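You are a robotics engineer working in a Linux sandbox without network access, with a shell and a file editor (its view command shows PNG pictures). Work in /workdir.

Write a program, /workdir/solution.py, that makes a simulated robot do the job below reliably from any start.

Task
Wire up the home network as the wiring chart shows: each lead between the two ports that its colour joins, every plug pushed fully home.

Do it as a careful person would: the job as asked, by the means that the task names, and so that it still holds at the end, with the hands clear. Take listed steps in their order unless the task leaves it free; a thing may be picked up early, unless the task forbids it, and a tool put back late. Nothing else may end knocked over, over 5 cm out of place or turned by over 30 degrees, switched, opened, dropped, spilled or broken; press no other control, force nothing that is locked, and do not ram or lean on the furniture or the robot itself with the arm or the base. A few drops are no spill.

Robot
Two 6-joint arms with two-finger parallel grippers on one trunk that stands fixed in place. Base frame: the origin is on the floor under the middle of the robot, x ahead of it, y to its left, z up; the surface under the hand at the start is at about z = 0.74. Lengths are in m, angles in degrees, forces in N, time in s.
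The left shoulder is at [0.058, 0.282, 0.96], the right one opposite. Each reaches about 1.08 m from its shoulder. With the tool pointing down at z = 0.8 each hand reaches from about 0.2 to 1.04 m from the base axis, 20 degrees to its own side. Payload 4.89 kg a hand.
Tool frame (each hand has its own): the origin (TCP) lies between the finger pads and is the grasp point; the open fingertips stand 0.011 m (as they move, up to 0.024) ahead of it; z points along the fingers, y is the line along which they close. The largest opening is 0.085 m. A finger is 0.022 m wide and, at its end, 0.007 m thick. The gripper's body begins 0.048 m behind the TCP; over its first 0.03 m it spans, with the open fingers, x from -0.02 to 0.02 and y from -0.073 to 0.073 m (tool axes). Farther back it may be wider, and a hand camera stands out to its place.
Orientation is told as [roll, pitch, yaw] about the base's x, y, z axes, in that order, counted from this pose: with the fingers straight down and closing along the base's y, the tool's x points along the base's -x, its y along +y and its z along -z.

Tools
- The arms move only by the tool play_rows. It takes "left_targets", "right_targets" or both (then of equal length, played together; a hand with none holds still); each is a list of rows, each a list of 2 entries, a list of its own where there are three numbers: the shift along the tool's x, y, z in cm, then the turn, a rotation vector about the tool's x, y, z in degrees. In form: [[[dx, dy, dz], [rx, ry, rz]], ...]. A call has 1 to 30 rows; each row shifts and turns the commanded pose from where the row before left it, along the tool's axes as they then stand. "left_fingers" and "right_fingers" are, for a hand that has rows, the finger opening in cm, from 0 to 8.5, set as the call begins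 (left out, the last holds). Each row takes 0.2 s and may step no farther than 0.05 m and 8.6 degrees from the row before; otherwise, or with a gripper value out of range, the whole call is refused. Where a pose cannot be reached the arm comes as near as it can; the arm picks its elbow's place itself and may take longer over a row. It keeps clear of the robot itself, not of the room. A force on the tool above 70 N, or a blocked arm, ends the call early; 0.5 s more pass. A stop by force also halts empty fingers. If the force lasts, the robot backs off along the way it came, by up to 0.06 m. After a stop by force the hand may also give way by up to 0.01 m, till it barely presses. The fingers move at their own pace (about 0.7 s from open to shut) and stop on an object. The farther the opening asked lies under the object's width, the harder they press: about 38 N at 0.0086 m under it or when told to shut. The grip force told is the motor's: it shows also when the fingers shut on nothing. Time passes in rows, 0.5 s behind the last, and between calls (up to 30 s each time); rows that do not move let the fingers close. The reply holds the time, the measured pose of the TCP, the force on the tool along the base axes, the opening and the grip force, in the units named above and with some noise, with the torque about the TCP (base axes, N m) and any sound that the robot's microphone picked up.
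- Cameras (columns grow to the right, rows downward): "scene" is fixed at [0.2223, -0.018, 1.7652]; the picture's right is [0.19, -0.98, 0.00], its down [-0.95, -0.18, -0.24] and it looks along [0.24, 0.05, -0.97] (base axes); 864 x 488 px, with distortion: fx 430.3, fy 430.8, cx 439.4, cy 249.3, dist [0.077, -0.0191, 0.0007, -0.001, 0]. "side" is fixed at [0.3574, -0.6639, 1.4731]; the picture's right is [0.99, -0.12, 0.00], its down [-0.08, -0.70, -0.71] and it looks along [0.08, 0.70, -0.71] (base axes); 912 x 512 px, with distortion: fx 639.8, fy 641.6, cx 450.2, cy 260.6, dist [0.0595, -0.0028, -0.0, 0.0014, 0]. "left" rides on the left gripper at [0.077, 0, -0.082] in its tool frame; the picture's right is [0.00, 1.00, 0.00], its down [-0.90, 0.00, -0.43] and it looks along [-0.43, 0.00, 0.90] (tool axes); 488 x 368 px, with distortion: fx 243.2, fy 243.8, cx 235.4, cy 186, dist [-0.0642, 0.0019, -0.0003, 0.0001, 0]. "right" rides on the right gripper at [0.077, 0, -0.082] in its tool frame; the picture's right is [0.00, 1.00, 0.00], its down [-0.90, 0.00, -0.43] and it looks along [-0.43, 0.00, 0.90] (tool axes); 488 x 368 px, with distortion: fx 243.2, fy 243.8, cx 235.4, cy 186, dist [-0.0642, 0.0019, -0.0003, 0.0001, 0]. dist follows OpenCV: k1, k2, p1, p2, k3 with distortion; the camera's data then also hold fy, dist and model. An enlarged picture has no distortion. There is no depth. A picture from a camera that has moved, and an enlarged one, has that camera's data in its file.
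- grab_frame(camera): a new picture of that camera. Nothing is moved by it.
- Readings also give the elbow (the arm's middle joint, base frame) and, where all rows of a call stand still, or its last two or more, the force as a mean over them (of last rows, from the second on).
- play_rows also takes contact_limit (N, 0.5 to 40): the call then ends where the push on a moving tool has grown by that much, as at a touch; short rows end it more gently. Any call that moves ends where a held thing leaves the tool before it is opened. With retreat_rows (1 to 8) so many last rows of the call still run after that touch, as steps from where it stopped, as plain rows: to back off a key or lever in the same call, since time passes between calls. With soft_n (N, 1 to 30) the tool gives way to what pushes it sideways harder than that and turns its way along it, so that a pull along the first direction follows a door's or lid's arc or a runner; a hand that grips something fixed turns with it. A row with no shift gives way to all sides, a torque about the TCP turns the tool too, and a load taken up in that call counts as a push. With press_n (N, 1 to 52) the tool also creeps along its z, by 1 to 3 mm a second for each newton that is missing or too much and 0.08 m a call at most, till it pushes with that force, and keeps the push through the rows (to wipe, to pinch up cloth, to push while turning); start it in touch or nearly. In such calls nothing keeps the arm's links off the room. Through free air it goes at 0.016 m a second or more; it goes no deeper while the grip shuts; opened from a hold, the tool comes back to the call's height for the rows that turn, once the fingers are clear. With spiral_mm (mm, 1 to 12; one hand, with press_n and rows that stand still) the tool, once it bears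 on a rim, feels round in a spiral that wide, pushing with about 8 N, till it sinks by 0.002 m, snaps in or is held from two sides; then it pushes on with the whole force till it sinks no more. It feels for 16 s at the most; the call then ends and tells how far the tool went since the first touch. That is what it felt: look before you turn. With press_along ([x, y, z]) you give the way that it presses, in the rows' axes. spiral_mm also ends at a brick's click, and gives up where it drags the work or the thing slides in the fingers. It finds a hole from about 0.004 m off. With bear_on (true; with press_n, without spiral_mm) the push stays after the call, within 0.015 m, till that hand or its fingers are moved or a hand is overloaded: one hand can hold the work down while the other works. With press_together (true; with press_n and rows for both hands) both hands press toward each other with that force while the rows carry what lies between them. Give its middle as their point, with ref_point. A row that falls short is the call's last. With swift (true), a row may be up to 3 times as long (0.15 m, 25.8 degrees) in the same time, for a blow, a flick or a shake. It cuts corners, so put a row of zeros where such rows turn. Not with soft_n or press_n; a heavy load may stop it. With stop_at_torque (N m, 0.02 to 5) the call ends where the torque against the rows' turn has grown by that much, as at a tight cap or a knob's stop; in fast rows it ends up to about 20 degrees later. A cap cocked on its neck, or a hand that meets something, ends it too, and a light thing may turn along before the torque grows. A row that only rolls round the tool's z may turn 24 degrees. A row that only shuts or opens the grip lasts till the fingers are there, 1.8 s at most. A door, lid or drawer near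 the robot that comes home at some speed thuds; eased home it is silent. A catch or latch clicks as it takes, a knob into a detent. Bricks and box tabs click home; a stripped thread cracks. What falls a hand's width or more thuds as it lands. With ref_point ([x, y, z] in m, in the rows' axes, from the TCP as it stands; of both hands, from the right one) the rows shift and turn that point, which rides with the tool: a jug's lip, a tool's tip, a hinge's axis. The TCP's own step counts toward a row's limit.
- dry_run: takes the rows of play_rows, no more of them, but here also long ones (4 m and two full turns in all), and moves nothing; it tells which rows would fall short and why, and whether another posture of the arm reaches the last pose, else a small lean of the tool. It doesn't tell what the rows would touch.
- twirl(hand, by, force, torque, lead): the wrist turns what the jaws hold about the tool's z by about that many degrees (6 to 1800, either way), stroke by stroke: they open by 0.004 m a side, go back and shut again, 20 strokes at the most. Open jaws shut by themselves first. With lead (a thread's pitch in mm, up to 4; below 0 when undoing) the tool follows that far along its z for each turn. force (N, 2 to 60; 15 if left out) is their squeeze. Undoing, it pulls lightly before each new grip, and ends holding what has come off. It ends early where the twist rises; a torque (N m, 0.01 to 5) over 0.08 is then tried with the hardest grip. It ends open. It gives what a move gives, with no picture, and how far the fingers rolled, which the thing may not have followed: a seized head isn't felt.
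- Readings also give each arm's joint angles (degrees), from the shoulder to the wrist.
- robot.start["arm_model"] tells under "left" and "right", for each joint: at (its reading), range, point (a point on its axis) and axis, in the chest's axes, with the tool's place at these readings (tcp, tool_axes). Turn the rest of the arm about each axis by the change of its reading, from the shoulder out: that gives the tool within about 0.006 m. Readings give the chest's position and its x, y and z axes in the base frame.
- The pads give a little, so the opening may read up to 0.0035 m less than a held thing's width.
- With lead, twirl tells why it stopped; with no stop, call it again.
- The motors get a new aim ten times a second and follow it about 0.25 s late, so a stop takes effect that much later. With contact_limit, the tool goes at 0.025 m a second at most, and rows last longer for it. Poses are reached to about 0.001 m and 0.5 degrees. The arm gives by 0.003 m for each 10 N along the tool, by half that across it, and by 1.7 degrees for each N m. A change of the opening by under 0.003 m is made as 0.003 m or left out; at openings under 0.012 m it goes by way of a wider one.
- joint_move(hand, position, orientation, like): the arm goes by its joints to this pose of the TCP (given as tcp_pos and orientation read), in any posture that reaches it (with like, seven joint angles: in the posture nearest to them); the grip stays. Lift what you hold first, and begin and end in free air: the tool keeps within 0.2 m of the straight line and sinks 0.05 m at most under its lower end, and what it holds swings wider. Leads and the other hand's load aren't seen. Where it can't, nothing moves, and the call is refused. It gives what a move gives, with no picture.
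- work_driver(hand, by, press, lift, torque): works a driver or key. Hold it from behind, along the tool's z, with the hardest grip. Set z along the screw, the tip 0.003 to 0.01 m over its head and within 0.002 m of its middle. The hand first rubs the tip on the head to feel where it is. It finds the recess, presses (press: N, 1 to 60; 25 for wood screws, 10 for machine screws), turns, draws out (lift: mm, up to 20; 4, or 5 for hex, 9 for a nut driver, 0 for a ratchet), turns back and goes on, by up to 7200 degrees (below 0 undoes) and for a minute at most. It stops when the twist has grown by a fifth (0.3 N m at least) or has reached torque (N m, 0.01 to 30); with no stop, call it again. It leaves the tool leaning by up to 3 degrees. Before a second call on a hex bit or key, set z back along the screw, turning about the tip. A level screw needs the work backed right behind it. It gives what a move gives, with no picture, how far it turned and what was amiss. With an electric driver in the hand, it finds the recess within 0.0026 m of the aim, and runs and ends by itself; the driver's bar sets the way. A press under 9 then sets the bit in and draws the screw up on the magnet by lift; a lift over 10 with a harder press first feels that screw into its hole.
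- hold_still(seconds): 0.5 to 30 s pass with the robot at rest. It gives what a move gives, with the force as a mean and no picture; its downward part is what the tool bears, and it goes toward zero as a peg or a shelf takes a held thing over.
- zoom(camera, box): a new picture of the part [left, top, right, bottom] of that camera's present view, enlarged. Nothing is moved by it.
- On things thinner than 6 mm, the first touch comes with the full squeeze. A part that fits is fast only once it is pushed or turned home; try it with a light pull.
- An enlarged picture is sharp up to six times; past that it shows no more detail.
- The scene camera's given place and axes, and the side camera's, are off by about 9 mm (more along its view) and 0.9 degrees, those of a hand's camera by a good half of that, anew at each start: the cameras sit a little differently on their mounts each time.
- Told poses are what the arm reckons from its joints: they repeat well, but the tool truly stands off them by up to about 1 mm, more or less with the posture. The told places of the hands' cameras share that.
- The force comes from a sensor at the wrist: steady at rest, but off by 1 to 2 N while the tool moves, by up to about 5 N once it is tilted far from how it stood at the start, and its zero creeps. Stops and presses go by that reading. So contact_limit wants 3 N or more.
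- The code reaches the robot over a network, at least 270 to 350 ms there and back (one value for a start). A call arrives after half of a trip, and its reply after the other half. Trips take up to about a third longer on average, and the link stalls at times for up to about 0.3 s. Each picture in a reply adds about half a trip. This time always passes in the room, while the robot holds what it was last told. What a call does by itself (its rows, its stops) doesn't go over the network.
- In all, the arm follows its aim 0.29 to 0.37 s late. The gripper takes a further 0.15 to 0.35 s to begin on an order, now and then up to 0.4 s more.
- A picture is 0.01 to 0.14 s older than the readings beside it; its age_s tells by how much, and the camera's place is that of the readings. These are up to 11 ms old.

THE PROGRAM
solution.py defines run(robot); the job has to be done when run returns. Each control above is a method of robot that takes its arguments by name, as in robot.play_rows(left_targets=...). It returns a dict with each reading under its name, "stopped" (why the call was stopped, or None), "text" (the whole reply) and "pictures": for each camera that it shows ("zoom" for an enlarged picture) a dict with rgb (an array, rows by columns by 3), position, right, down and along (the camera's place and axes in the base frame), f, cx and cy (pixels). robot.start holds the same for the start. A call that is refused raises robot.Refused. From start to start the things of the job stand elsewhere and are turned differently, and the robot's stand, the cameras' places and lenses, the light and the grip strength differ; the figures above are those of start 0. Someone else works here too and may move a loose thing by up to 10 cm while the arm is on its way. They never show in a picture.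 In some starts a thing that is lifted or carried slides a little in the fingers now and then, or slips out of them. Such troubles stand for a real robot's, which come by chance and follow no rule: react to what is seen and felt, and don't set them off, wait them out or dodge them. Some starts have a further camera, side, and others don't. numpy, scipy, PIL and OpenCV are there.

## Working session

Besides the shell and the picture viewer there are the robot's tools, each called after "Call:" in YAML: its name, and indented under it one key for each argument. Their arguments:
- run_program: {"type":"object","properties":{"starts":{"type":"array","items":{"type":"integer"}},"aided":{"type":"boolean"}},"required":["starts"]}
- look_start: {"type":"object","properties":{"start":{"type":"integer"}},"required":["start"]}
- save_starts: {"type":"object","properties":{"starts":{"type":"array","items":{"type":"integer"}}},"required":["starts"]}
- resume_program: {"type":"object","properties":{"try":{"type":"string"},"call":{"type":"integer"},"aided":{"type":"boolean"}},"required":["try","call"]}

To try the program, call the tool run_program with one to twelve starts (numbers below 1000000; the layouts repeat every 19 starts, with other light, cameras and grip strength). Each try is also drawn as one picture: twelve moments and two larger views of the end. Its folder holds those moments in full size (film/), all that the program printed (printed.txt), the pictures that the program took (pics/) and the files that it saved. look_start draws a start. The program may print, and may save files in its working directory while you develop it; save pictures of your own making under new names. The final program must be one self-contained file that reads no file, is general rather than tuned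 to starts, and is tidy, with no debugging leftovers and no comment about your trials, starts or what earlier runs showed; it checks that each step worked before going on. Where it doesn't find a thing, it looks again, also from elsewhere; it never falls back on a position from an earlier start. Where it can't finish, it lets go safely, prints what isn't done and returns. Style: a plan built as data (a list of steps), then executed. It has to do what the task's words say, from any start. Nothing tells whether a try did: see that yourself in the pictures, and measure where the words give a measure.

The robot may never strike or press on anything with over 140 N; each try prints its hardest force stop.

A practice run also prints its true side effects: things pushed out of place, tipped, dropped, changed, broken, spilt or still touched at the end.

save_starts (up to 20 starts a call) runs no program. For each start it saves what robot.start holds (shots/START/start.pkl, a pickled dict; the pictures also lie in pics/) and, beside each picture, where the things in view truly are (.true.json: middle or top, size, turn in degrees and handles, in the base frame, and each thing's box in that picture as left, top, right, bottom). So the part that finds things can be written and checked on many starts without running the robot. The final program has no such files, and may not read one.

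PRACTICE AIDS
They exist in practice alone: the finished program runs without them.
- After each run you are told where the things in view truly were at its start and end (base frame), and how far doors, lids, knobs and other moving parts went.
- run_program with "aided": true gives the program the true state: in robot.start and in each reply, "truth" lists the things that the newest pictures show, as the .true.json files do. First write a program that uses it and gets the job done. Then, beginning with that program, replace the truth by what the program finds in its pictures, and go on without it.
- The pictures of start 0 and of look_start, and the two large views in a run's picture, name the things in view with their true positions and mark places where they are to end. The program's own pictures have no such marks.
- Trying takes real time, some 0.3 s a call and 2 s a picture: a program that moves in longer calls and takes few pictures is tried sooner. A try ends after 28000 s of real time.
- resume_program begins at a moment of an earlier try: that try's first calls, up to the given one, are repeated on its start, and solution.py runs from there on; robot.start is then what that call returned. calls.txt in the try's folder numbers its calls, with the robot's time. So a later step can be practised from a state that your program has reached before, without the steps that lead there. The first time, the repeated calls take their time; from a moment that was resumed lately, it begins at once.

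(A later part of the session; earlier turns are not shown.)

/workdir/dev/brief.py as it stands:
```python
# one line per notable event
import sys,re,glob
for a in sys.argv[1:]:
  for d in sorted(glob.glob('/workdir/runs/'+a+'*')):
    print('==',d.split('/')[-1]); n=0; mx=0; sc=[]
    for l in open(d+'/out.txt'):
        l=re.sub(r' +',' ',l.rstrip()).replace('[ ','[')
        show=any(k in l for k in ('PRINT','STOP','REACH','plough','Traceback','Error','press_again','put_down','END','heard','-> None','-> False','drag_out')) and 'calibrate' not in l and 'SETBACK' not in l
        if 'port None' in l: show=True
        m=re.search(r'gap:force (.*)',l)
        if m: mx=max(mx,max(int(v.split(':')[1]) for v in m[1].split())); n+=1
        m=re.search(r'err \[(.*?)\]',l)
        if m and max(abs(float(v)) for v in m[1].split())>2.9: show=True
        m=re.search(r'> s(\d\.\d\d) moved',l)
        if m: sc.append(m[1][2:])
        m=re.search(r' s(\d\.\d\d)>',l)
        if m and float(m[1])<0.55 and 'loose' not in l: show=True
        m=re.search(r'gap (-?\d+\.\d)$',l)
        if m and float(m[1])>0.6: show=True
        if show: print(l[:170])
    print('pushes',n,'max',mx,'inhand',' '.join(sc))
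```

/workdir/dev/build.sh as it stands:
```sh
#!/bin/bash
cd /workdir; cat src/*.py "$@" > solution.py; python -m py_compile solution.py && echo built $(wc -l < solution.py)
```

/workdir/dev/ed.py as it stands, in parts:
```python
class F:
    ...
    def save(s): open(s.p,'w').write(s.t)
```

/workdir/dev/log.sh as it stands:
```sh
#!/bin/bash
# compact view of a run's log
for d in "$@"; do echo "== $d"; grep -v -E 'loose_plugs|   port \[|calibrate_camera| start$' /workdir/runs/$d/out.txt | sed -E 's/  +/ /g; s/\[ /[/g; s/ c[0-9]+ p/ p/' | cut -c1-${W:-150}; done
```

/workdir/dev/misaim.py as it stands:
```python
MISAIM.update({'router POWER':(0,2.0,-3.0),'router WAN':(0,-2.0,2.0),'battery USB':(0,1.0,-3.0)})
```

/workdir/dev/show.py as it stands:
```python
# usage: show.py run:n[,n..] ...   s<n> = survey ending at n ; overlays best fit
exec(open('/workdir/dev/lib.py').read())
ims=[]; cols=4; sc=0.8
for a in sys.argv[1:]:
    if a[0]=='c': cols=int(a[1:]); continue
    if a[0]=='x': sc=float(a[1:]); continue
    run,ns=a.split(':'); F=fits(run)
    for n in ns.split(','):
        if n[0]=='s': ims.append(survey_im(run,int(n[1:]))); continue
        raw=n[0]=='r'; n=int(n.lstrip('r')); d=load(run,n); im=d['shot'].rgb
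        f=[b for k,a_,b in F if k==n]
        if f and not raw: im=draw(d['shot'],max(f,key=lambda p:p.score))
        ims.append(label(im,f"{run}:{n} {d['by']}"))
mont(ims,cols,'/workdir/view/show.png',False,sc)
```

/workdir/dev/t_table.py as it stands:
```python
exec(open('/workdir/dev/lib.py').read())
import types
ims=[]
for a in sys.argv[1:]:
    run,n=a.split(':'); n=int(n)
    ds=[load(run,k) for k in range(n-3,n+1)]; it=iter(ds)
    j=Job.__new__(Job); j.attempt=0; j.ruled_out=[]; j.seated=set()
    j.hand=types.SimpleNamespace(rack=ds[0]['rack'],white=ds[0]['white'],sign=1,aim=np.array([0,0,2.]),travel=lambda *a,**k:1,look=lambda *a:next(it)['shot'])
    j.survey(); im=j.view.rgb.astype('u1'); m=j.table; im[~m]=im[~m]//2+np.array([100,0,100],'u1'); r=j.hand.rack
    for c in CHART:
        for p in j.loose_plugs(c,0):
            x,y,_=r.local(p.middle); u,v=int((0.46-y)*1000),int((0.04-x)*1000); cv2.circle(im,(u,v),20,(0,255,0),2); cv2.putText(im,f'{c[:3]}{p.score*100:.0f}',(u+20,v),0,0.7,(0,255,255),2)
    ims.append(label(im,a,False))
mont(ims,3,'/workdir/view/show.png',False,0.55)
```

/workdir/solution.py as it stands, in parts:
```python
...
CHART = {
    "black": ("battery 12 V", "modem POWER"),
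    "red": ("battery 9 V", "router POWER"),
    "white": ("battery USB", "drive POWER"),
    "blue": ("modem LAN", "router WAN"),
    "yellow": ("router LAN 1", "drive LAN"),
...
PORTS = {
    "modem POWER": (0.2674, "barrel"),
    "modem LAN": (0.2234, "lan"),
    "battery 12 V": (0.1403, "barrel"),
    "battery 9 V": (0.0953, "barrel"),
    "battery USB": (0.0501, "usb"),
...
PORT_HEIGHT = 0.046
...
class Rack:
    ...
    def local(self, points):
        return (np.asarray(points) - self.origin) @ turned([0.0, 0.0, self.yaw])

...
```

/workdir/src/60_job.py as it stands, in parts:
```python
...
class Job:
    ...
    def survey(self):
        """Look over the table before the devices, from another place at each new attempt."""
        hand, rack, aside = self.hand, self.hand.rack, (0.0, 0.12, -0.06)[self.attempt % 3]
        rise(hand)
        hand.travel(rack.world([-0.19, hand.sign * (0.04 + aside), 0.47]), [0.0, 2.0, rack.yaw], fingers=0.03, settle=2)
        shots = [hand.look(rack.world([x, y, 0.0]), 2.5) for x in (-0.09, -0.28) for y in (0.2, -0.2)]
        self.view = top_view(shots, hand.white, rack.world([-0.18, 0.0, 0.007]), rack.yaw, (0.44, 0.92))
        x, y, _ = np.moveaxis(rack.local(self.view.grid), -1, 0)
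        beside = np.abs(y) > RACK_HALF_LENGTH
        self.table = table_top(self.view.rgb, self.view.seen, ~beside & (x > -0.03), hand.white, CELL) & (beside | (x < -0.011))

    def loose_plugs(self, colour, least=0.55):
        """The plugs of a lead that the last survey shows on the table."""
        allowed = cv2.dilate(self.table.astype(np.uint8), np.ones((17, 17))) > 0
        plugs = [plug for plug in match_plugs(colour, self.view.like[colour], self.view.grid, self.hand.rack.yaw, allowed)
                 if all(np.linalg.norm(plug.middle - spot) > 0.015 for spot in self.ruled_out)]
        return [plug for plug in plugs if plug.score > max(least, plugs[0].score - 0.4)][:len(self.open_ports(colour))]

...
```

View /workdir/view/show.png

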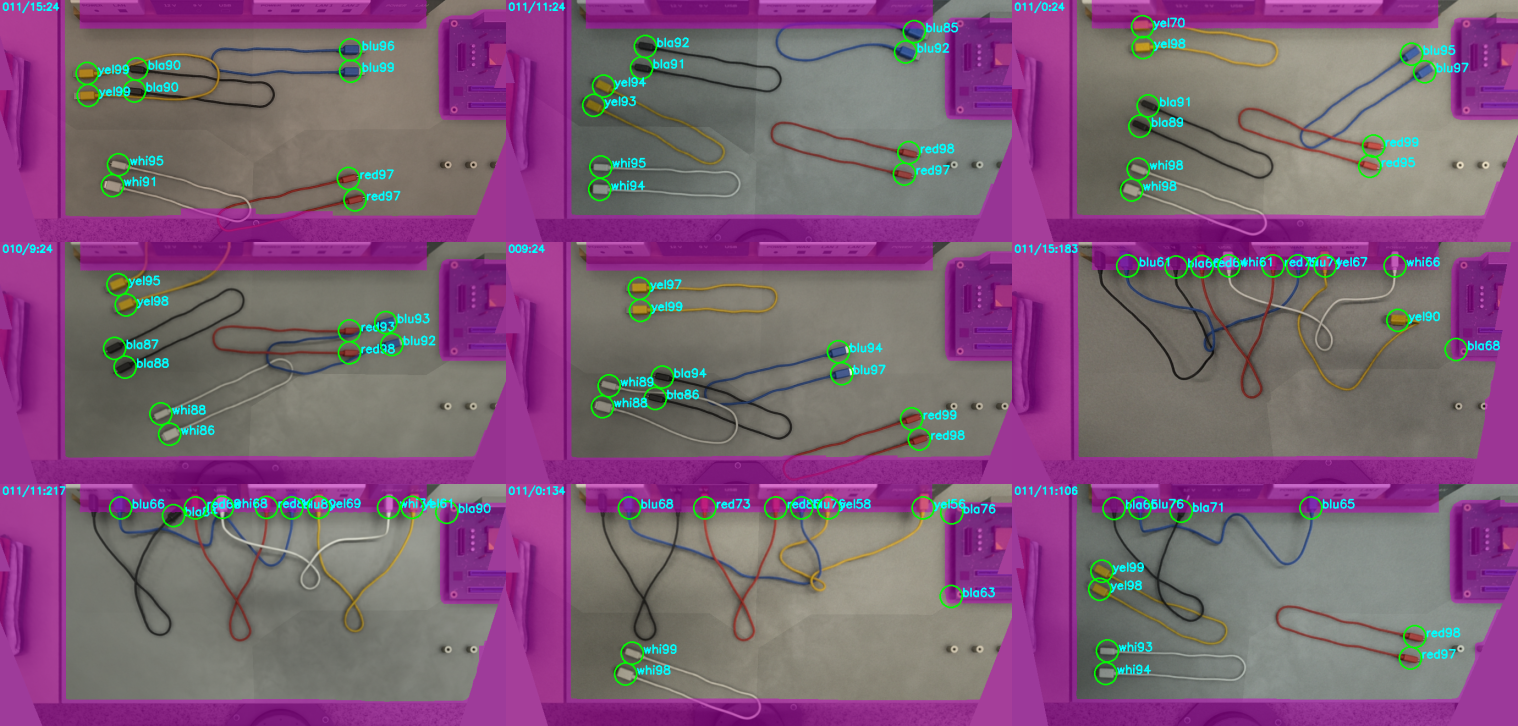

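```bash
cd /workdir; python - <<'E'
from dev.ed import F
f=F('src/60_job.py')
f.rep('''(beside | (x < -0.011))
''','''(beside | (x < -0.003))
        eye = rack.local(shots[0].origin)
        scale = (eye[2] - PORT_HEIGHT) / (eye[2] - 0.007)
        for colour, like in self.view.like.items():
            for name in self.seated.intersection(CHART[colour]):
                like[(eye[0] + scale * (x - eye[0]) > -0.04) & (np.abs(eye[1] + scale * (y - eye[1]) - PORTS[name][0]) < 0.013)] = 0.0
''')
f.rep('''        allowed = cv2.dilate(self.table.astype(np.uint8), np.ones((17, 17))) > 0
''','').rep('self.hand.rack.yaw, allowed)','self.hand.rack.yaw, self.table)')
f.save()
E
sed -i "s/j.seated=set()/j.seated=set() if n<30 else {p for p in PORTS if p not in ('battery 12 V','drive LAN','battery USB')}/" dev/t_table.py
python dev/t_table.py 011/15:24 011/11:24 011/0:24  011/15:183 011/11:217 011/0:134; dev/build.sh dev/hooks.py dev/misaim.py; python -m pyflakes solution.py 2>/dev/null | head
```

```text
built 1354
```

View /workdir/view/show.png

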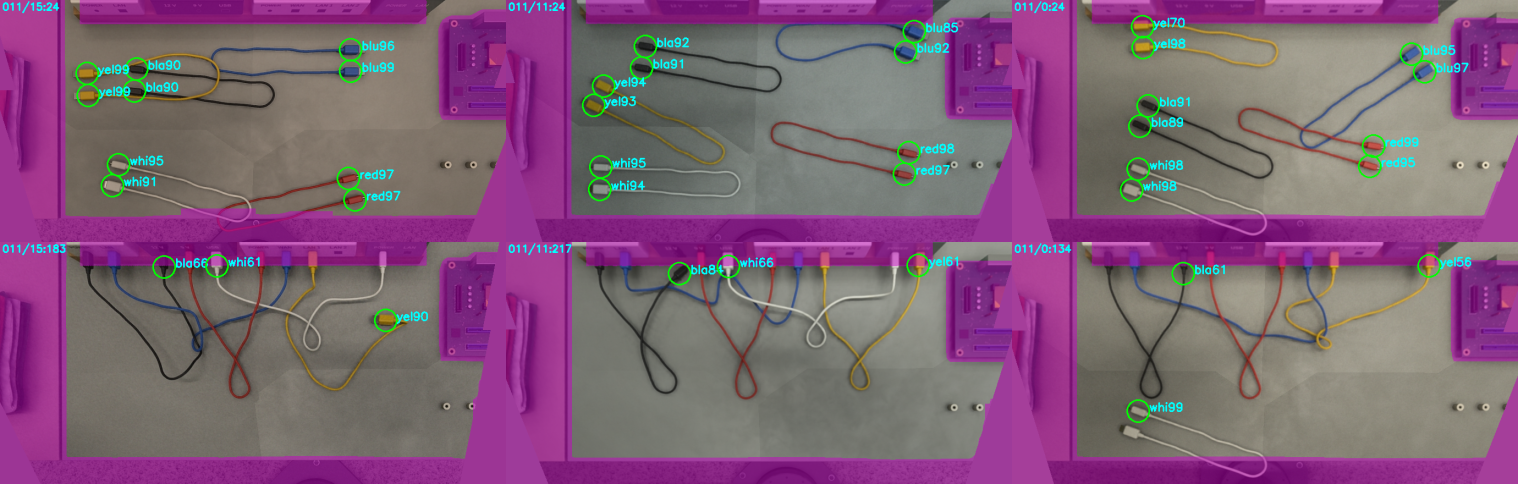

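Call:
run_program:
  starts: [1,3,4,5,6,7]
  aided: true

```text
start 1: the program ran to its end; ended at 1035 s after 480 calls; force stops 0; side effects: none; picture: runs/012_start1/film.png
truly, at the start (base frame, m): black lead middle [0.48, 0.158, 0.743]; black plug middle [0.463, 0.298, 0.746], turned 4.0 degrees; black plug middle [0.504, 0.297, 0.746], turned -2.0 degrees; red lead middle [0.312, -0.026, 0.742]; red plug middle [0.339, -0.165, 0.746], turned -161.0 degrees; red plug middle [0.377, -0.151, 0.746], turned -161.0 degrees; white lead middle [0.353, 0.173, 0.742]; white plug middle [0.382, 0.311, 0.745], turned -20.0 degrees; white plug middle [0.419, 0.298, 0.746], turned -20.0 degrees; blue lead middle [0.494, -0.092, 0.742]; blue plug middle [0.49, -0.235, 0.746], turned -173.0 degrees; blue plug middle [0.529, -0.23, 0.746], turned -173.0 degrees; yellow lead middle [0.53, 0.161, 0.744]; yellow plug middle [0.606, 0.284, 0.746], turned -37.0 degrees; yellow plug middle [0.639, 0.251, 0.746], turned -43.0 degrees; folded red t-shirt middle [0.494, 0.511, 0.792], turned -90.0 degrees
truly, at the end (base frame, m): black lead middle [0.587, 0.126, 0.765]; black plug middle [0.645, 0.15, 0.786], turned -90.0 degrees; black plug middle [0.645, 0.277, 0.786], turned -89.0 degrees; red lead middle [0.516, 0.042, 0.763]; red plug middle [0.645, 0.105, 0.786], turned -90.0 degrees; red plug middle [0.645, -0.015, 0.786], turned -91.0 degrees; white lead middle [0.565, -0.088, 0.774]; white plug middle [0.644, 0.059, 0.786], turned -89.0 degrees; white plug middle [0.645, -0.22, 0.786], turned -91.0 degrees; blue lead middle [0.562, 0.068, 0.765]; blue plug middle [0.646, 0.233, 0.786], turned -90.0 degrees; blue plug middle [0.646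, -0.058, 0.786], turned -90.0 degrees; yellow lead middle [0.585, -0.1, 0.767]; yellow plug middle [0.646, -0.262, 0.786], turned -92.0 degrees; yellow plug middle [0.646, -0.102, 0.786], turned -90.0 degrees
connect blue, modem LAN: the fingers came down on something
All five leads are wired as the chart shows.

start 3: the program ran to its end; ended at 1319 s after 661 calls; force stops 0; side effects: none; picture: runs/012_start3/film.png
truly, at the start (base frame, m): black lead middle [0.342, 0.124, 0.744]; black plug middle [0.378, 0.26, 0.746], turned -24.0 degrees; black plug middle [0.415, 0.246, 0.746], turned -25.0 degrees; red lead middle [0.403, 0.007, 0.743]; red plug middle [0.312, -0.105, 0.746], turned 146.0 degrees; red plug middle [0.35, -0.121, 0.746], turned 155.0 degrees; white lead middle [0.37, 0.198, 0.742]; white plug middle [0.271, 0.3, 0.745], turned 35.0 degrees; white plug middle [0.304, 0.323, 0.746], turned 35.0 degrees; blue lead middle [0.393, 0.024, 0.745]; blue plug middle [0.409, -0.124, 0.747], turned -166.0 degrees; blue plug middle [0.446, -0.103, 0.746], turned -171.0 degrees; yellow lead middle [0.525, 0.162, 0.742]; yellow plug middle [0.477, 0.293, 0.746], turned 21.0 degrees; yellow plug middle [0.515, 0.307, 0.746], turned 21.0 degrees; wiring chart middle [0.79, 0.063, 0.948], turned -92.0 degrees
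truly, at the end (base frame, m): black lead middle [0.42, 0.222, 0.761]; black plug middle [0.545, 0.327, 0.786], turned -89.0 degrees; black plug middle [0.545, 0.2, 0.786], turned -89.0 degrees; red lead middle [0.445, 0.132, 0.762]; red plug middle [0.545, 0.155, 0.786], turned -89.0 degrees; red plug middle [0.544, 0.035, 0.786], turned -91.0 degrees; white lead middle [0.453, -0.113, 0.761]; white plug middle [0.423, -0.063, 0.751], turned 8.0 degrees; white plug middle [0.545, -0.17, 0.786], turned -89.0 degrees; blue lead middle [0.455, 0.139, 0.761]; blue plug middle [0.546, 0.283, 0.786], turned -89.0 degrees; blue plug middle [0.546, -0.008, 0.786], turned -91.0 degrees; yellow lead middle [0.495, -0.1, 0.767]; yellow plug middle [0.546, -0.212, 0.786], turned 90.0 degrees; yellow plug middle [0.546, -0.052, 0.786], turned -90.0 degrees; folded red t-shirt middle [0.394, 0.561, 0.792], turned -90.0 degrees
connect white, battery USB: the fingers came down on something
connect white, battery USB: the fingers came down on something
connect white, battery USB: the fingers came down on something
connect white, battery USB: the fingers came down on something
connect white, battery USB: the fingers came down on something
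connect white, battery USB: the fingers came down on something
connect white, battery USB: the fingers came down on something
connect white, battery USB: the fingers came down on something
connect white, battery USB: the plug was laid down for a new grip
connect white, battery USB: the plug has moved
connect white, battery USB: the plug has moved
connect white, battery USB: the plug has moved
connect white, battery USB: the plug has moved
connect white, battery USB: the plug has moved
connect white, battery USB: the plug has moved
connect white, battery USB: the plug has moved
Not done: the white lead is not home in battery USB.

start 4: the program ran to its end; ended at 986 s after 441 calls; force stops 0; side effects: none; picture: runs/012_start4/film.png
truly, at the start (base frame, m): black lead middle [0.397, 0.149, 0.742]; black plug middle [0.425, 0.288, 0.746], turned -19.0 degrees; black plug middle [0.462, 0.275, 0.746], turned -19.0 degrees; red lead middle [0.374, -0.025, 0.744]; red plug middle [0.338, -0.161, 0.746], turned 174.0 degrees; red plug middle [0.377, -0.166, 0.746], turned 174.0 degrees; white lead middle [0.328, 0.163, 0.742]; white plug middle [0.339, 0.304, 0.745], turned -13.0 degrees; white plug middle [0.378, 0.296, 0.746], turned -13.0 degrees; blue lead middle [0.523, -0.143, 0.742]; blue plug middle [0.431, -0.252, 0.746], turned 148.0 degrees; blue plug middle [0.464, -0.273, 0.746], turned 148.0 degrees; yellow lead middle [0.538, 0.049, 0.742]; yellow plug middle [0.502, 0.178, 0.746], turned 23.0 degrees; yellow plug middle [0.538, 0.194, 0.746], turned 23.0 degrees; folded red t-shirt middle [0.444, 0.511, 0.792], turned -90.0 degrees
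truly, at the end (base frame, m): black lead middle [0.468, 0.21, 0.761]; black plug middle [0.595, 0.15, 0.786], turned -90.0 degrees; black plug middle [0.595, 0.277, 0.786], turned -90.0 degrees; red lead middle [0.466, 0.042, 0.765]; red plug middle [0.595, 0.105, 0.786], turned -90.0 degrees; red plug middle [0.595, -0.015, 0.786], turned -90.0 degrees; white lead middle [0.513, -0.088, 0.775]; white plug middle [0.594, 0.059, 0.786], turned -88.0 degrees; white plug middle [0.595, -0.22, 0.786], turned -90.0 degrees; blue lead middle [0.542, 0.066, 0.759]; blue plug middle [0.596, 0.233, 0.786], turned 90.0 degrees; blue plug middle [0.596, -0.058, 0.786], turned -90.0 degrees; yellow lead middle [0.484, -0.169, 0.758]; yellow plug middle [0.596, -0.262, 0.786], turned -91.0 degrees; yellow plug middle [0.596, -0.102, 0.786], turned -90.0 degrees; folded red t-shirt middle [0.444, 0.511, 0.792], turned -90.0 degrees
All five leads are wired as the chart shows.

start 5: the program ran to its end; ended at 3119 s after 1557 calls; force stops 1, the hardest at 110 N; side effects: none; picture: runs/012_start5/film.png
truly, at the start (base frame, m): black lead middle [0.509, 0.089, 0.744]; black plug middle [0.414, 0.193, 0.746], turned 33.0 degrees; black plug middle [0.447, 0.216, 0.746], turned 33.0 degrees; red lead middle [0.233, -0.155, 0.727]; red plug middle [0.288, -0.283, 0.746], turned -148.0 degrees; red plug middle [0.322, -0.261, 0.746], turned -147.0 degrees; white lead middle [0.441, 0.149, 0.743]; white plug middle [0.347, 0.255, 0.745], turned 32.0 degrees; white plug middle [0.381, 0.276, 0.746], turned 32.0 degrees; blue lead middle [0.457, -0.044, 0.742]; blue plug middle [0.407, -0.179, 0.746], turned 168.0 degrees; blue plug middle [0.446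, -0.186, 0.746], turned 167.0 degrees; yellow lead middle [0.562, 0.045, 0.744]; yellow plug middle [0.509, 0.175, 0.746], turned 17.0 degrees; yellow plug middle [0.548, 0.187, 0.746], turned 17.0 degrees; main board middle [0.523, -0.425, 0.769], turned -90.0 degrees
truly, at the end (base frame, m): black lead middle [0.472, 0.18, 0.764]; black plug middle [0.593, 0.15, 0.786], turned -90.0 degrees; black plug middle [0.593, 0.277, 0.786], turned -88.0 degrees; red lead middle [0.513, -0.028, 0.765]; red plug middle [0.594, 0.105, 0.785], turned -90.0 degrees; red plug middle [0.594, -0.015, 0.786], turned -90.0 degrees; white lead middle [0.538, -0.092, 0.766]; white plug middle [0.559, 0.096, 0.757], turned 124.0 degrees; white plug middle [0.595, -0.22, 0.786], turned -90.0 degrees; blue lead middle [0.534, 0.069, 0.774]; blue plug middle [0.596, 0.233, 0.786], turned -88.0 degrees; blue plug middle [0.596, -0.057, 0.786], turned -91.0 degrees; yellow lead middle [0.538, -0.119, 0.766]; yellow plug middle [0.597, -0.262, 0.786], turned -90.0 degrees; yellow plug middle [0.596, -0.102, 0.786], turned -90.0 degrees
er another one
connect white, drive POWER: the plug lies under another one
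connect white, drive POWER: the plug lies under another one
connect white, drive POWER: the plug lies under another one
connect white, drive POWER: the plug lies under another one
connect white, drive POWER: the plug lies under another one
connect white, drive POWER: the plug lies under another one
connect white, drive POWER: the plug lies under another one
connect white, drive POWER: the plug lies under another one
connect yellow, drive LAN: the fingertips did not meet the plug
connect yellow, drive LAN: the fingertips did not meet the plug
connect yellow, drive LAN: the fingers came down on something
connect yellow, drive LAN: the plug has moved
connect yellow, drive LAN: the lead is caught
connect yellow, drive LAN: no loose plug where one seemed to lie
connect yellow, drive LAN: no loose plug where one seemed to lie
connect yellow, drive LAN: the lead is caught
connect white, battery USB: the fingertips did not meet the plug
connect white, battery USB: the fingertips did not meet the plug
connect white, battery USB: the plug is not in yet
connect white, battery USB: the plug lies under another one
connect white, battery USB: the plug lies under another one
connect white, battery USB: the plug lies under another one
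connect white, battery USB: the plug lies under another one
connect white, battery USB: the plug lies under another one
connect yellow, drive LAN: no loose plug where one seemed to lie
connect yellow, drive LAN: no loose plug where one seemed to lie
connect yellow, drive LAN: no loose plug where one seemed to lie
connect yellow, drive LAN: no loose plug where one seemed to lie
connect yellow, drive LAN: no loose plug was seen
connect yellow, drive LAN: no loose plug where one seemed to lie
connect yellow, drive LAN: no loose plug where one seemed to lie
connect yellow, drive LAN: no loose plug where one seemed to lie
connect white, battery USB: no loose plug where one seemed to lie
connect white, battery USB: the fingers shut on nothing
connect white, battery USB: the plug has moved
connect white, battery USB: the plug has moved
connect white, battery USB: the lead is caught
connect white, battery USB: the plug slipped out
connect white, battery USB: no loose plug where one seemed to lie
connect white, battery USB: no loose plug where one seemed to lie
connect yellow, drive LAN: the fingertips did not meet the plug
Not done: the white lead is not home in battery USB.

start 6: the program ran to its end; ended at 1395 s after 648 calls; force stops 0; side effects: none; picture: runs/012_start6/film.png
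truly, at the start (base frame, m): black lead middle [0.453, 0.135, 0.742]; black plug middle [0.448, 0.276, 0.746], turned -6.0 degrees; black plug middle [0.487, 0.272, 0.746], turned -6.0 degrees; red lead middle [0.318, -0.142, 0.742]; red plug middle [0.361, -0.276, 0.746], turned -154.0 degrees; red plug middle [0.397, -0.259, 0.746], turned -154.0 degrees; white lead middle [0.348, 0.108, 0.742]; white plug middle [0.339, 0.248, 0.745], turned -5.0 degrees; white plug middle [0.379, 0.246, 0.746], turned -5.0 degrees; blue lead middle [0.552, -0.003, 0.742]; blue plug middle [0.533, -0.146, 0.746], turned 179.0 degrees; blue plug middle [0.573, -0.143, 0.746], turned -180.0 degrees; yellow lead middle [0.58, 0.173, 0.743]; yellow plug middle [0.556, 0.313, 0.746], turned 1.0 degrees; yellow plug middle [0.596, 0.316, 0.746], turned 3.0 degrees; folded red t-shirt middle [0.494, 0.511, 0.792], turned -90.0 degrees
truly, at the end (base frame, m): black lead middle [0.517, 0.216, 0.761]; black plug middle [0.645, 0.15, 0.786], turned -90.0 degrees; black plug middle [0.645, 0.277, 0.786], turned -90.0 degrees; red lead middle [0.517, 0.04, 0.761]; red plug middle [0.645, 0.105, 0.786], turned -89.0 degrees; red plug middle [0.645, -0.015, 0.786], turned -91.0 degrees; white lead middle [0.579, -0.09, 0.77]; white plug middle [0.644, 0.059, 0.786], turned -89.0 degrees; white plug middle [0.645, -0.22, 0.786], turned -90.0 degrees; blue lead middle [0.505, -0.036, 0.752]; blue plug middle [0.646, -0.058, 0.786], turned -90.0 degrees; blue plug middle [0.63, -0.077, 0.748], turned -118.0 degrees; yellow lead middle [0.608, -0.12, 0.777]; yellow plug middle [0.646, -0.102, 0.785], turned -89.0 degrees; yellow plug middle [0.646, -0.261, 0.786], turned 88.0 degrees
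connect blue, router WAN: the fingers came down on something
connect blue, router WAN: the fingers came down on something
connect blue, router WAN: the lead is caught
connect blue, modem LAN: no loose plug where one seemed to lie
connect blue, modem LAN: the plug lies under another one
connect blue, modem LAN: no loose plug where one seemed to lie
connect blue, modem LAN: the plug lies under another one
connect blue, modem LAN: the plug lies under another one
connect blue, modem LAN: no loose plug where one seemed to lie
connect blue, modem LAN: the plug lies under another one
connect blue, modem LAN: the plug lies under another one
connect blue, modem LAN: the plug lies under another one
connect blue, modem LAN: the plug lies under another one
connect blue, modem LAN: the plug lies under another one
connect blue, modem LAN: the plug lies under another one
connect blue, modem LAN: the plug lies under another one
connect blue, modem LAN: the plug lies under another one
connect blue, modem LAN: the plug lies under another one
connect blue, modem LAN: the plug lies under another one
Not done: the blue lead is not home in modem LAN.

start 7: the program ran to its end; ended at 1080 s after 484 calls; force stops 0; side effects: none; picture: runs/012_start7/film.png
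truly, at the start (base frame, m): black lead middle [0.417, 0.106, 0.743]; black plug middle [0.433, 0.245, 0.746], turned -10.0 degrees; black plug middle [0.473, 0.237, 0.746], turned -11.0 degrees; red lead middle [0.315, -0.107, 0.742]; red plug middle [0.327, -0.248, 0.746], turned -167.0 degrees; red plug middle [0.365, -0.239, 0.746], turned -167.0 degrees; white lead middle [0.442, 0.073, 0.744]; white plug middle [0.349, 0.186, 0.745], turned 23.0 degrees; white plug middle [0.399, 0.203, 0.746], turned 39.0 degrees; blue lead middle [0.513, -0.153, 0.742]; blue plug middle [0.411, -0.254, 0.746], turned 143.0 degrees; blue plug middle [0.443, -0.277, 0.746], turned 143.0 degrees; yellow lead middle [0.577, 0.053, 0.742]; yellow plug middle [0.542, 0.19, 0.746], turned 5.0 degrees; yellow plug middle [0.582, 0.198, 0.746], turned 5.0 degrees; main board middle [0.523, -0.425, 0.769], turned -90.0 degrees
truly, at the end (base frame, m): black lead middle [0.498, 0.166, 0.758]; black plug middle [0.595, 0.15, 0.786], turned -90.0 degrees; black plug middle [0.595, 0.277, 0.786], turned -89.0 degrees; red lead middle [0.466, 0.042, 0.762]; red plug middle [0.595, 0.105, 0.786], turned -90.0 degrees; red plug middle [0.595, -0.015, 0.786], turned -90.0 degrees; white lead middle [0.508, -0.039, 0.768]; white plug middle [0.594, 0.061, 0.786], turned 90.0 degrees; white plug middle [0.595, -0.22, 0.786], turned 146.0 degrees; blue lead middle [0.543, 0.07, 0.763]; blue plug middle [0.596, 0.233, 0.786], turned -90.0 degrees; blue plug middle [0.596, -0.058, 0.786], turned -90.0 degrees; yellow lead middle [0.543, -0.144, 0.768]; yellow plug middle [0.596, -0.262, 0.786], turned 90.0 degrees; yellow plug middle [0.596, -0.102, 0.786], turned -90.0 degrees
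connect white, battery USB: the plug was laid down for a new grip
All five leads are wired as the chart shows.
```

```bash
cd /workdir; for s in 1 4 7; do python dev/brief.py 012_start$s; done; grep -h -B1 -A1 feel_for runs/012_start[147]/out.txt | grep -v '^--' | sed -E 's/ +/ /g' | cut -c1-330 | head -24
```

```text
== 012_start1
[124 c66 p30] drag_out left 0.1050 -> None
[153 c81 p36] drag_out left 0.1050 -> None
[184 c96 p42] drag_out left 0.0720 -> None
[359 c176 p70] plough 0.0
[409 c194 p72] STOP stopped in row 2 (right hand): it sank and bears again, or is held from two sides; the commanded pose is now the measured one
[409 c194 p72] feel_for_port right -> False [638.4 -58.1 806. ] [-1.7 -1.2 -0.7] right joints allow a turn about the tool's z of: [150.0, -190.0] | the right tool went si
[453 c217 p79] PRINT connect blue, modem LAN: the fingers came down on something
[730 c342 p114] STOP stopped in row 2 (left hand): it sank and bears again, or is held from two sides; the commanded pose is now the measured one
[730 c342 p114] feel_for_port left -> False [640.4 59.9 805.8] [-0.7 0.6 -1.4] left joints allow a turn about the tool's z of: [190.0, -150.0] | the left tool went since 
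[892 c410 p132] STOP stopped in row 2 (right hand): it sank and bears again, or is held from two sides; the commanded pose is now the measured one
[1034 c480 p152] PRINT All five leads are wired as the chart shows.
[1034 c480 p152] END real 1730
pushes 13 max 60 inhand 
== 012_start4
[124 c66 p30] drag_out left 0.0720 -> None
[141 c80 p40] plough 0.013
[350 c165 p60] STOP stopped in row 2 (right hand): it sank and bears again, or is held from two sides; the commanded pose is now the measured one
[350 c165 p60] feel_for_port right -> False [588.5 -58.3 805.5] [-1.5 -0.7 -0.3] right joints allow a turn about the tool's z of: [150.0, -190.0] | the right tool went si
[645 c295 p96] port None
[672 c302 p96] STOP stopped in row 2 (right hand): it sank and bears again, or is held from two sides; the commanded pose is now the measured one
[672 c302 p96] feel_for_port right -> False [590.5 59.6 806.5] [-1.1 -0.8 -0.8] right joints allow a turn about the tool's z of: [140.0, -200.0] | the right tool went sin
[710 c324 p103] plough 0.0
[797 c358 p112] plough 0.013
[856 c377 p114] STOP stopped in row 2 (left hand): it sank and bears again, or is held from two sides; the commanded pose is now the measured one
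[856 c377 p114] feel_for_port left -> False [589.2 -15.7 805.5] [-0.3 -0.1 0.4] left joints allow a turn about the tool's z of: [200.0, -140.0] | the left tool went since
[986 c441 p134] PRINT All five leads are wired as the chart shows.
[986 c441 p134] END real 1530
pushes 13 max 49 inhand 
== 012_start7
[125 c66 p30] drag_out left 0.1050 -> None
[157 c81 p36] drag_out left 0.0720 -> None
[250 c128 p55] plough 0.013
[520 c246 p84] STOP stopped in row 2 (left hand): it sank and bears again, or is held from two sides; the commanded pose is now the measured one
[520 c246 p84] feel_for_port left -> False [588.2 -57.9 804.4] [-1.1 -0.9 -0.4] left joints allow a turn about the tool's z of: [200.0, -140.0] | the left tool went since
[549 c264 p91] plough 0.0
[636 c298 p100] plough 0.0
[687 c311 p102] insert left drive POWER -> False
[706 c317 p102] put_down left [0.5189 -0.1987 0.7469] 0.0000 -> None
[706 c317 p102] PRINT connect white, battery USB: the plug was laid down for a new grip
[785 c346 p110] STOP stopped in row 2 (right hand): it sank and bears again, or is held from two sides; the commanded pose is now the measured one
[785 c346 p110] feel_for_port right -> False [588.5 59.7 804.8] [-1.4 0.2 -0.7] right joints allow a turn about the tool's z of: [140.0, -200.0] | the right tool went sin
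[808 c361 p114] plug_in_port right white drive POWER -> None
[938 c417 p131] STOP stopped in row 2 (right hand): it sank and bears again, or is held from two sides; the commanded pose is now the measured one
[938 c417 p131] feel_for_port right -> False [589.9 -14.8 804.7] [-1.3 -0.4 0.1] right joints allow a turn about the tool's z of: [150.0, -200.0] | the right tool went si
[1080 c484 p151] PRINT All five leads are wired as the chart shows.
[1080 c484 p151] END real 1751
pushes 13 max 36 inhand 
[ 409 c194 p72] stop at [638.4 -58.1 806. ] [-1.7 -1.2 -0.7] w 0.0149
[ 409 c194 p72] feel_for_port right -> False [638.4 -58.1 806. ] [-1.7 -1.2 -0.7] right joints allow a turn about the tool's z of: [150.0, -190.0] | the right tool went since the first touch: [0.0078, 0.0022, -0.0022] | stopped in row 2 (right hand): it sank and bears again, or is held from two sides; the commanded pose is now t
[ 418 c199 p72] push dy,dz [ 0.5 -0.3] [0. 0.3] gap:force 5.1:2 5.0:13 3.8:22 0.1:20 -0.5:31 -0.5:2
[ 730 c342 p114] stop at [640.4 59.9 805.8] [-0.7 0.6 -1.4] w 0.0168
[ 730 c342 p114] feel_for_port left -> False [640.4 59.9 805.8] [-0.7 0.6 -1.4] left joints allow a turn about the tool's z of: [190.0, -150.0] | the left tool went since the first touch: [0.006, -0.0016, 0.0044] | stopped in row 2 (left hand): it sank and bears again, or is held from two sides; the commanded pose is now the mea
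[ 736 c346 p114] push dy,dz [-0.2 0.2] [-0. 0.3] gap:force 2.6:1 2.5:12 -0.8:14 -0.7:26 -0.8:2
[ 892 c410 p132] stop at [642. -14.7 804.7] [-0.9 -0.8 -0.2] w 0.012
[ 892 c410 p132] feel_for_port right -> True [642. -14.7 804.7] [-0.9 -0.8 -0.2] right joints allow a turn about the tool's z of: [150.0, -190.0] | the right tool went since the first touch: [0.0088, -0.0005, 0.0018] | stopped in row 2 (right hand): it sank and bears again, or is held from two sides; the commanded pose is now th
[ 905 c419 p132] push dy,dz [0.2 0. ] [0.2 1.9] gap:force -0.2:1 -0.2:13 -0.2:25 -0.5:35 -1.4:44 -2.0:46 -3.6:47 -3.7:54 -3.7:60 -3.5:5
[ 350 c165 p60] stop at [588.5 -58.3 805.5] [-1.5 -0.7 -0.3] w 0.0149
[ 350 c165 p60] feel_for_port right -> False [588.5 -58.3 805.5] [-1.5 -0.7 -0.3] right joints allow a turn about the tool's z of: [150.0, -190.0] | the right tool went since the first touch: [0.0079, 0.0024, -0.0015] | stopped in row 2 (right hand): it sank and bears again, or is held from two sides; the commanded pose is now t
[ 363 c173 p60] push dy,dz [-0. -0.6] [-0.2 1.9] gap:force 5.3:2 5.4:13 4.0:22 3.8:31 -0.1:31 -1.2:38 -1.8:41 -2.0:45 -1.9:4
[ 672 c302 p96] stop at [590.5 59.6 806.5] [-1.1 -0.8 -0.8] w 0.0168
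[ 672 c302 p96] feel_for_port right -> False [590.5 59.6 806.5] [-1.1 -0.8 -0.8] right joints allow a turn about the tool's z of: [140.0, -200.0] | the right tool went since the first touch: [0.0042, -0.0012, 0.0066] | stopped in row 2 (right hand): it sank and bears again, or is held from two sides; the commanded pose is now th
[ 684 c309 p96] push dy,dz [-0.2 -0.9] [-0.5 -0.5] gap:force 5.1:1 5.1:12 4.3:22 2.6:26 1.7:36 -0.3:44 -0.4:49 -0.4:4
[ 856 c377 p114] stop at [589.2 -15.7 805.5] [-0.3 -0.1 0.4] w 0.012
[ 856 c377 p114] feel_for_port left -> False [589.2 -15.7 805.5] [-0.3 -0.1 0.4] left joints allow a turn about the tool's z of: [200.0, -140.0] | the left tool went since the first touch: [0.0049, -0.0017, 0.0033] | stopped in row 2 (left hand): it sank and bears again, or is held from two sides; the commanded pose is now the m
[ 865 c382 p114] push dy,dz [ 0.3 -0.1] [0.2 0. ] gap:force 5.5:0 5.5:12 2.1:15 0.9:21 0.7:33 0.7:4
[ 520 c246 p84] stop at [588.2 -57.9 804.4] [-1.1 -0.9 -0.4] w 0.0147
[ 520 c246 p84] feel_for_port left -> False [588.2 -57.9 804.4] [-1.1 -0.9 -0.4] left joints allow a turn about the tool's z of: [200.0, -140.0] | the left tool went since the first touch: [0.0088, 0.0019, -0.0034] | stopped in row 2 (left hand): it sank and bears again, or is held from two sides; the commanded pose is now the m
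[ 529 c251 p84] push dy,dz [0.8 0.7] [1. 0.8] gap:force 4.7:1 4.7:11 0.3:11 0.2:20 0.2:31 0.3:2
[ 785 c346 p110] stop at [588.5 59.7 804.8] [-1.4 0.2 -0.7] w 0.0168
[ 785 c346 p110] feel_for_port right -> False [588.5 59.7 804.8] [-1.4 0.2 -0.7] right joints allow a turn about the tool's z of: [140.0, -200.0] | the right tool went since the first touch: [0.0039, -0.0021, 0.004] | stopped in row 2 (right hand): it sank and bears again, or is held from two sides; the commanded pose is now the
[ 794 c351 p110] push dy,dz [-0.3 0.2] [-0.1 0.2] gap:force 5.9:1 5.8:12 3.2:16 0.5:20 0.4:29 0.5:2
```

```bash
cd /workdir; W=175 dev/log.sh 012_start3 | grep -A14 -m1 'examine.*white' | cut -c1-175; echo ...; W=175 dev/log.sh 012_start3 | grep -B8 -A12 'laid down for a new grip' | cut -c1-175 | tail -22;  W=175 dev/log.sh 012_start6 | grep -A22 -m1 'examine.*blue'
```

```text
[742 p118] examine right -> <white usb [271.6 300.8 744.9] [-0.8 -0. 124.8] s0.91> err [0.7 0.5 -0.1] yaw -0.2 tilt 90
[745 p118] REACH right hand out of reach, approached as far as the arm can: row 1 (row 1: the arm would meet the other arm; short by 0.033 m and 5.0 degrees)
[745 p118] stop at [301. 315.1 871.6] [-0.8 0.3 0.5] w 0.0292
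[747 p118] REACH right hand out of reach, approached as far as the arm can: row 5 (row 5: the arm would meet the other arm; short by 0.005 m and 0.0 degrees)
[747 p118] stop at [295.7 312.7 854.9] [-0.7 0.1 0.5] w 0.0292
[748 p118] pick right <white usb [271.6 300.8 744.9] [-0.8 -0. 124.8] s0.91> SETBACK the fingers came down on something
[748 p118] PRINT connect white, battery USB: the fingers came down on something
[765 p123] REACH right hand out of reach, approached as far as the arm can: row 2 (row 2: the arm would meet the other arm; short by 0.032 m and 0.0 degrees)
[765 p123] stop at [301.5 317.1 874.1] [-0.4 0.6 0.4] w 0.0292
[765 p124] examine right -> <white usb [271.7 300.6 744.9] [-0.7 -0. 124.9] s0.94> err [0.9 0.4 -0.1] yaw -0.1 tilt 90
[769 p124] REACH right hand out of reach, approached as far as the arm can: row 1 (row 1: the arm would meet the other arm; short by 0.035 m and 5.0 degrees)
[769 p124] stop at [301.4 317.1 874.2] [-0.3 0.8 0.3] w 0.0292
[770 p124] REACH right hand out of reach, approached as far as the arm can: row 5 (row 5: the arm would meet the other arm; short by 0.003 m and 0.0 degrees)
[770 p124] stop at [296.4 313.9 853.7] [-0.4 0.4 0.5] w 0.0292
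[772 p124] pick right <white usb [271.7 300.6 744.9] [-0.7 -0. 124.9] s0.94> SETBACK the fingers came down on something
...
[1003 p170] plug_in_port left black modem POWER -> <black barrel [543.3 326.4 785.4] [0. 0. 0.8] s0.73> gap 0.1
[1006 p171] plug_in_port left blue modem LAN -> <blue lan [543.9 283.3 785.4] [-0. -0. 0.8] s0.98> gap -0.5
[1008 p172] plug_in_port left black battery 12 V -> <black barrel [544.7 200.3 785.4] [0. -0.1 0.2] s0.68> gap -1.2
[1010 p173] plug_in_port left red battery 9 V -> <red barrel [543.5 155.4 785.4] [0. -0. 0.5] s0.87> gap -0.1
[1031 p179] examine right -> <white usb [303.6 212.8 748.4] [89.8 0. 113.5] s0.95> err [0.7 0.6 0.4] yaw -161.5 tilt 90
[1041 p179] stop at [303.1 211.6 764.1] [-0.8 0.2 1. ] w 0.0208
[1045 p180] pick right -> <grip [13.81 -0. -15.53] p-0.7 roll90> w 0.01 z 24.3 s0.92 err [0.4 0.1 0.5] yaw -161.2 tilt 90
[1073 p180] put_down right [0.4466 -0.0196 0.7464] 55.0000 -> None 
[1073 p180] PRINT connect white, battery USB: the plug was laid down for a new grip
[1087 p186] examine right -> <white usb [432.3 -7.1 752.8] [127.8 14.6 18.8] s0.78> err [1.1 0.8 -0.2] yaw -18.2 tilt 73
[1087 p186] plough 0.0
[1102 p187] pick right <white usb [432.3 -7.1 752.8] [127.8 14.6 18.8] s0.78> SETBACK the plug has moved
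[1102 p187] PRINT connect white, battery USB: the plug has moved
[1120 p193] examine right -> <white usb [438.2 -49.4 751.5] [18.6 24.1 79.9] s0.88> err [0.2 0.3 -1.4] yaw 8.9 tilt 64
[1120 p193] plough 0.013
[1134 p194] pick right <white usb [438.2 -49.4 751.5] [18.6 24.1 79.9] s0.88> SETBACK the plug has moved
[1134 p194] PRINT connect white, battery USB: the plug has moved
[1152 p200] examine right -> <white usb [436.3 -38.4 751.4] [0.9 27.4 70. ] s0.99> err [0.2 0.4 -0.5] yaw -0.0 tilt 61
[1152 p200] plough 0.0
[1166 p201] pick right <white usb [436.3 -38.4 751.4] [0.9 27.4 70. ] s0.99> SETBACK the plug has moved
[1166 p201] PRINT connect white, battery USB: the plug has moved
[311 p58] examine right -> <blue lan [573.9 -141.8 746. ] [5.3 -0. -87.7] s0.64> err [1. -0.6 0. ] yaw 0.3 tilt 90
[319 p58] stop at [571.2 -139.4 780.4] [0.4 1.7 1.6] w 0.0267
[320 p58] pick right <blue lan [573.9 -141.8 746. ] [5.3 -0. -87.7] s0.64> SETBACK the fingers came down on something
[320 p58] PRINT connect blue, router WAN: the fingers came down on something
[337 p64] examine right -> <blue lan [574.3 -142.1 746. ] [5.5 -0. -87.8] s0.66> err [1.3 -0.8 0. ] yaw 0.2 tilt 90
[345 p64] stop at [574.6 -140.8 774.2] [0.5 1.3 2.7] w 0.0272
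[346 p64] pick right <blue lan [574.3 -142.1 746. ] [5.5 -0. -87.8] s0.66> SETBACK the fingers came down on something
[346 p64] PRINT connect blue, router WAN: the fingers came down on something
[363 p70] examine right -> <blue lan [574.2 -142.5 746. ] [5.6 -0. -88.6] s0.65> err [1.3 -0.2 0. ] yaw 0.4 tilt 90
[373 p70] stop at [573.8 -142. 769.8] [-0.7 0.6 1.3] w 0.0272
[378 p71] pick right -> <grip [13.87 0. -24.11] p-0.3 roll0> w 0.0152 z 30.7 s0.66 err [1.3 -0.3 0. ] yaw 0.0 tilt 90
[391 p72] measure_grip right -> (<grip [13.19 -0.09 -24.46] p0.6 roll0> ) s0.61 moved [-0.7 -0.1 -0.4] [0. 0.9 0.4] err [-0.1 0.2 -0.5] yaw 0.7 tilt 90
[401 p72] push dy,dz [3.9 -1.5] [3. -1.4] gap:force 13.7:1 12.7:11 12.7:19 12.8:1
[409 p72] STOP stopped in row 2 (right hand): it sank and bears again, or is held from two sides; the commanded pose is now the measured one
[409 p72] stop at [640.5 -58. 812. ] [-1. -0.6 1. ] w 0.0147
[409 p72] feel_for_port right -> False [640.5 -58. 812. ] [-1. -0.6 1. ] right joints allow a turn about the tool's z of: [150.0, -190.0] | the right tool went since the first
[425 p72] push dy,dz [-0.5 -1. ] [-0.4 1. ] gap:force 6.3:1 6.3:15 6.3:25 6.0:33 3.8:37 2.1:39 2.0:44 2.0:50 1.9:56 1.8:60 1.8:7
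[425 p73] measure_grip right -> (<grip [10.73 0.03 -24.84] p0.8 roll0> ) s0.60 moved [-2.5 0.1 -0.1] [-0. 0.2 0.3] err [0.1 -0.2 -1.4] yaw 0.8 tilt 89
[427 p73] stop at [642.4 -57.7 809.8] [-5.8 0.3 1.7] w 0.0147
[427 p73] insert right router WAN -> False 
[429 p73] stop at [642.5 -57.7 810.2] [-4.7 -0.2 -1.6] w 0.0147
[429 p73] put_down right <grip [13.87 0. -24.11] p-0.3 roll0> [0.4978 -0.061 0.7465] 0.0000 SETBACK the lead is caught
[429 p73] PRINT connect blue, router WAN: the lead is caught
```

```bash
cd /workdir; W=150 dev/log.sh 012_start6 | grep -A14 'the lead is caught' | tail -12; python dev/show.py 012/3:186,187,193,194,200,201 012/6:r58,71,r72 c5 x0.65; cp view/show.png view/a.png; python dev/show.py 012/3:s184,s191 012/6:s56,s79 c2 x1.2; python - <<'E'
import cv2,numpy as np
a=cv2.imread('/workdir/view/a.png'); b=cv2.imread('/workdir/view/show.png'); w=max(a.shape[1],b.shape[1])
cv2.imwrite('/workdir/view/show.png',np.vstack([np.pad(x,((0,0),(0,w-x.shape[1]),(0,0))) for x in (a,b)]))
E
```

```text
[460 p82] examine right -> <blue lan [533.5 -142.8 746. ] [4. 0. -82.8] s0.70> err [0.8 -0.5 0. ] yaw 0.2 tilt 90
[474 p83] pick right -> <grip [16.04 -0. -18.88] p-0.1 roll0> w 0.0152 z 25.3 s0.97 err [0.5 -0.5 -0.1] yaw -0.5 tilt 90
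[488 p84] measure_grip right -> (<grip [15.23 -0.31 -19.01] p0.2 roll0> ) s0.68 moved [-0.8 -0.3 -0.1] [-0. 0.2 0.2] err [-0.5 -0.2 -0.3] yaw 0.1 tilt
[505 p84] push dy,dz [-0.1 -0.4] [-0.4 0.5] gap:force 12.7:0 10.9:5 8.6:10 6.0:14 4.1:21 -0.3:23 -0.3:32 -0.3:4
[510 p84] insert right router WAN -> True 
[512 p85] plug_in_port right blue router WAN -> <blue lan [644.7 -58.4 785.5] [0. -0.1 -0.3] s0.97> gap -0.1
[535 p91] examine left <blue lan [575.8 -51.9 746.5] [0. 0. 160.] s0.69> SETBACK no loose plug where one seemed to lie
[535 p91] PRINT connect blue, modem LAN: no loose plug where one seemed to lie
[560 p97] examine left -> <blue lan [628.2 -75.2 747.7] [1.4 6.5 -28.3] s0.49> err [-0.3 -0. -0.5] yaw 0.7 tilt 83
[560 p97] drag_out left <blue lan [628.2 -75.2 747.7] [1.4 6.5 -28.3] s0.49> 0.0720 SETBACK the plug lies under another one
[560 p97] PRINT connect blue, modem LAN: the plug lies under another one
[583 p103] examine left <blue lan [579. -52.8 747. ] [0. 0. 159.9] s0.68> SETBACK no loose plug where one seemed to lie
```

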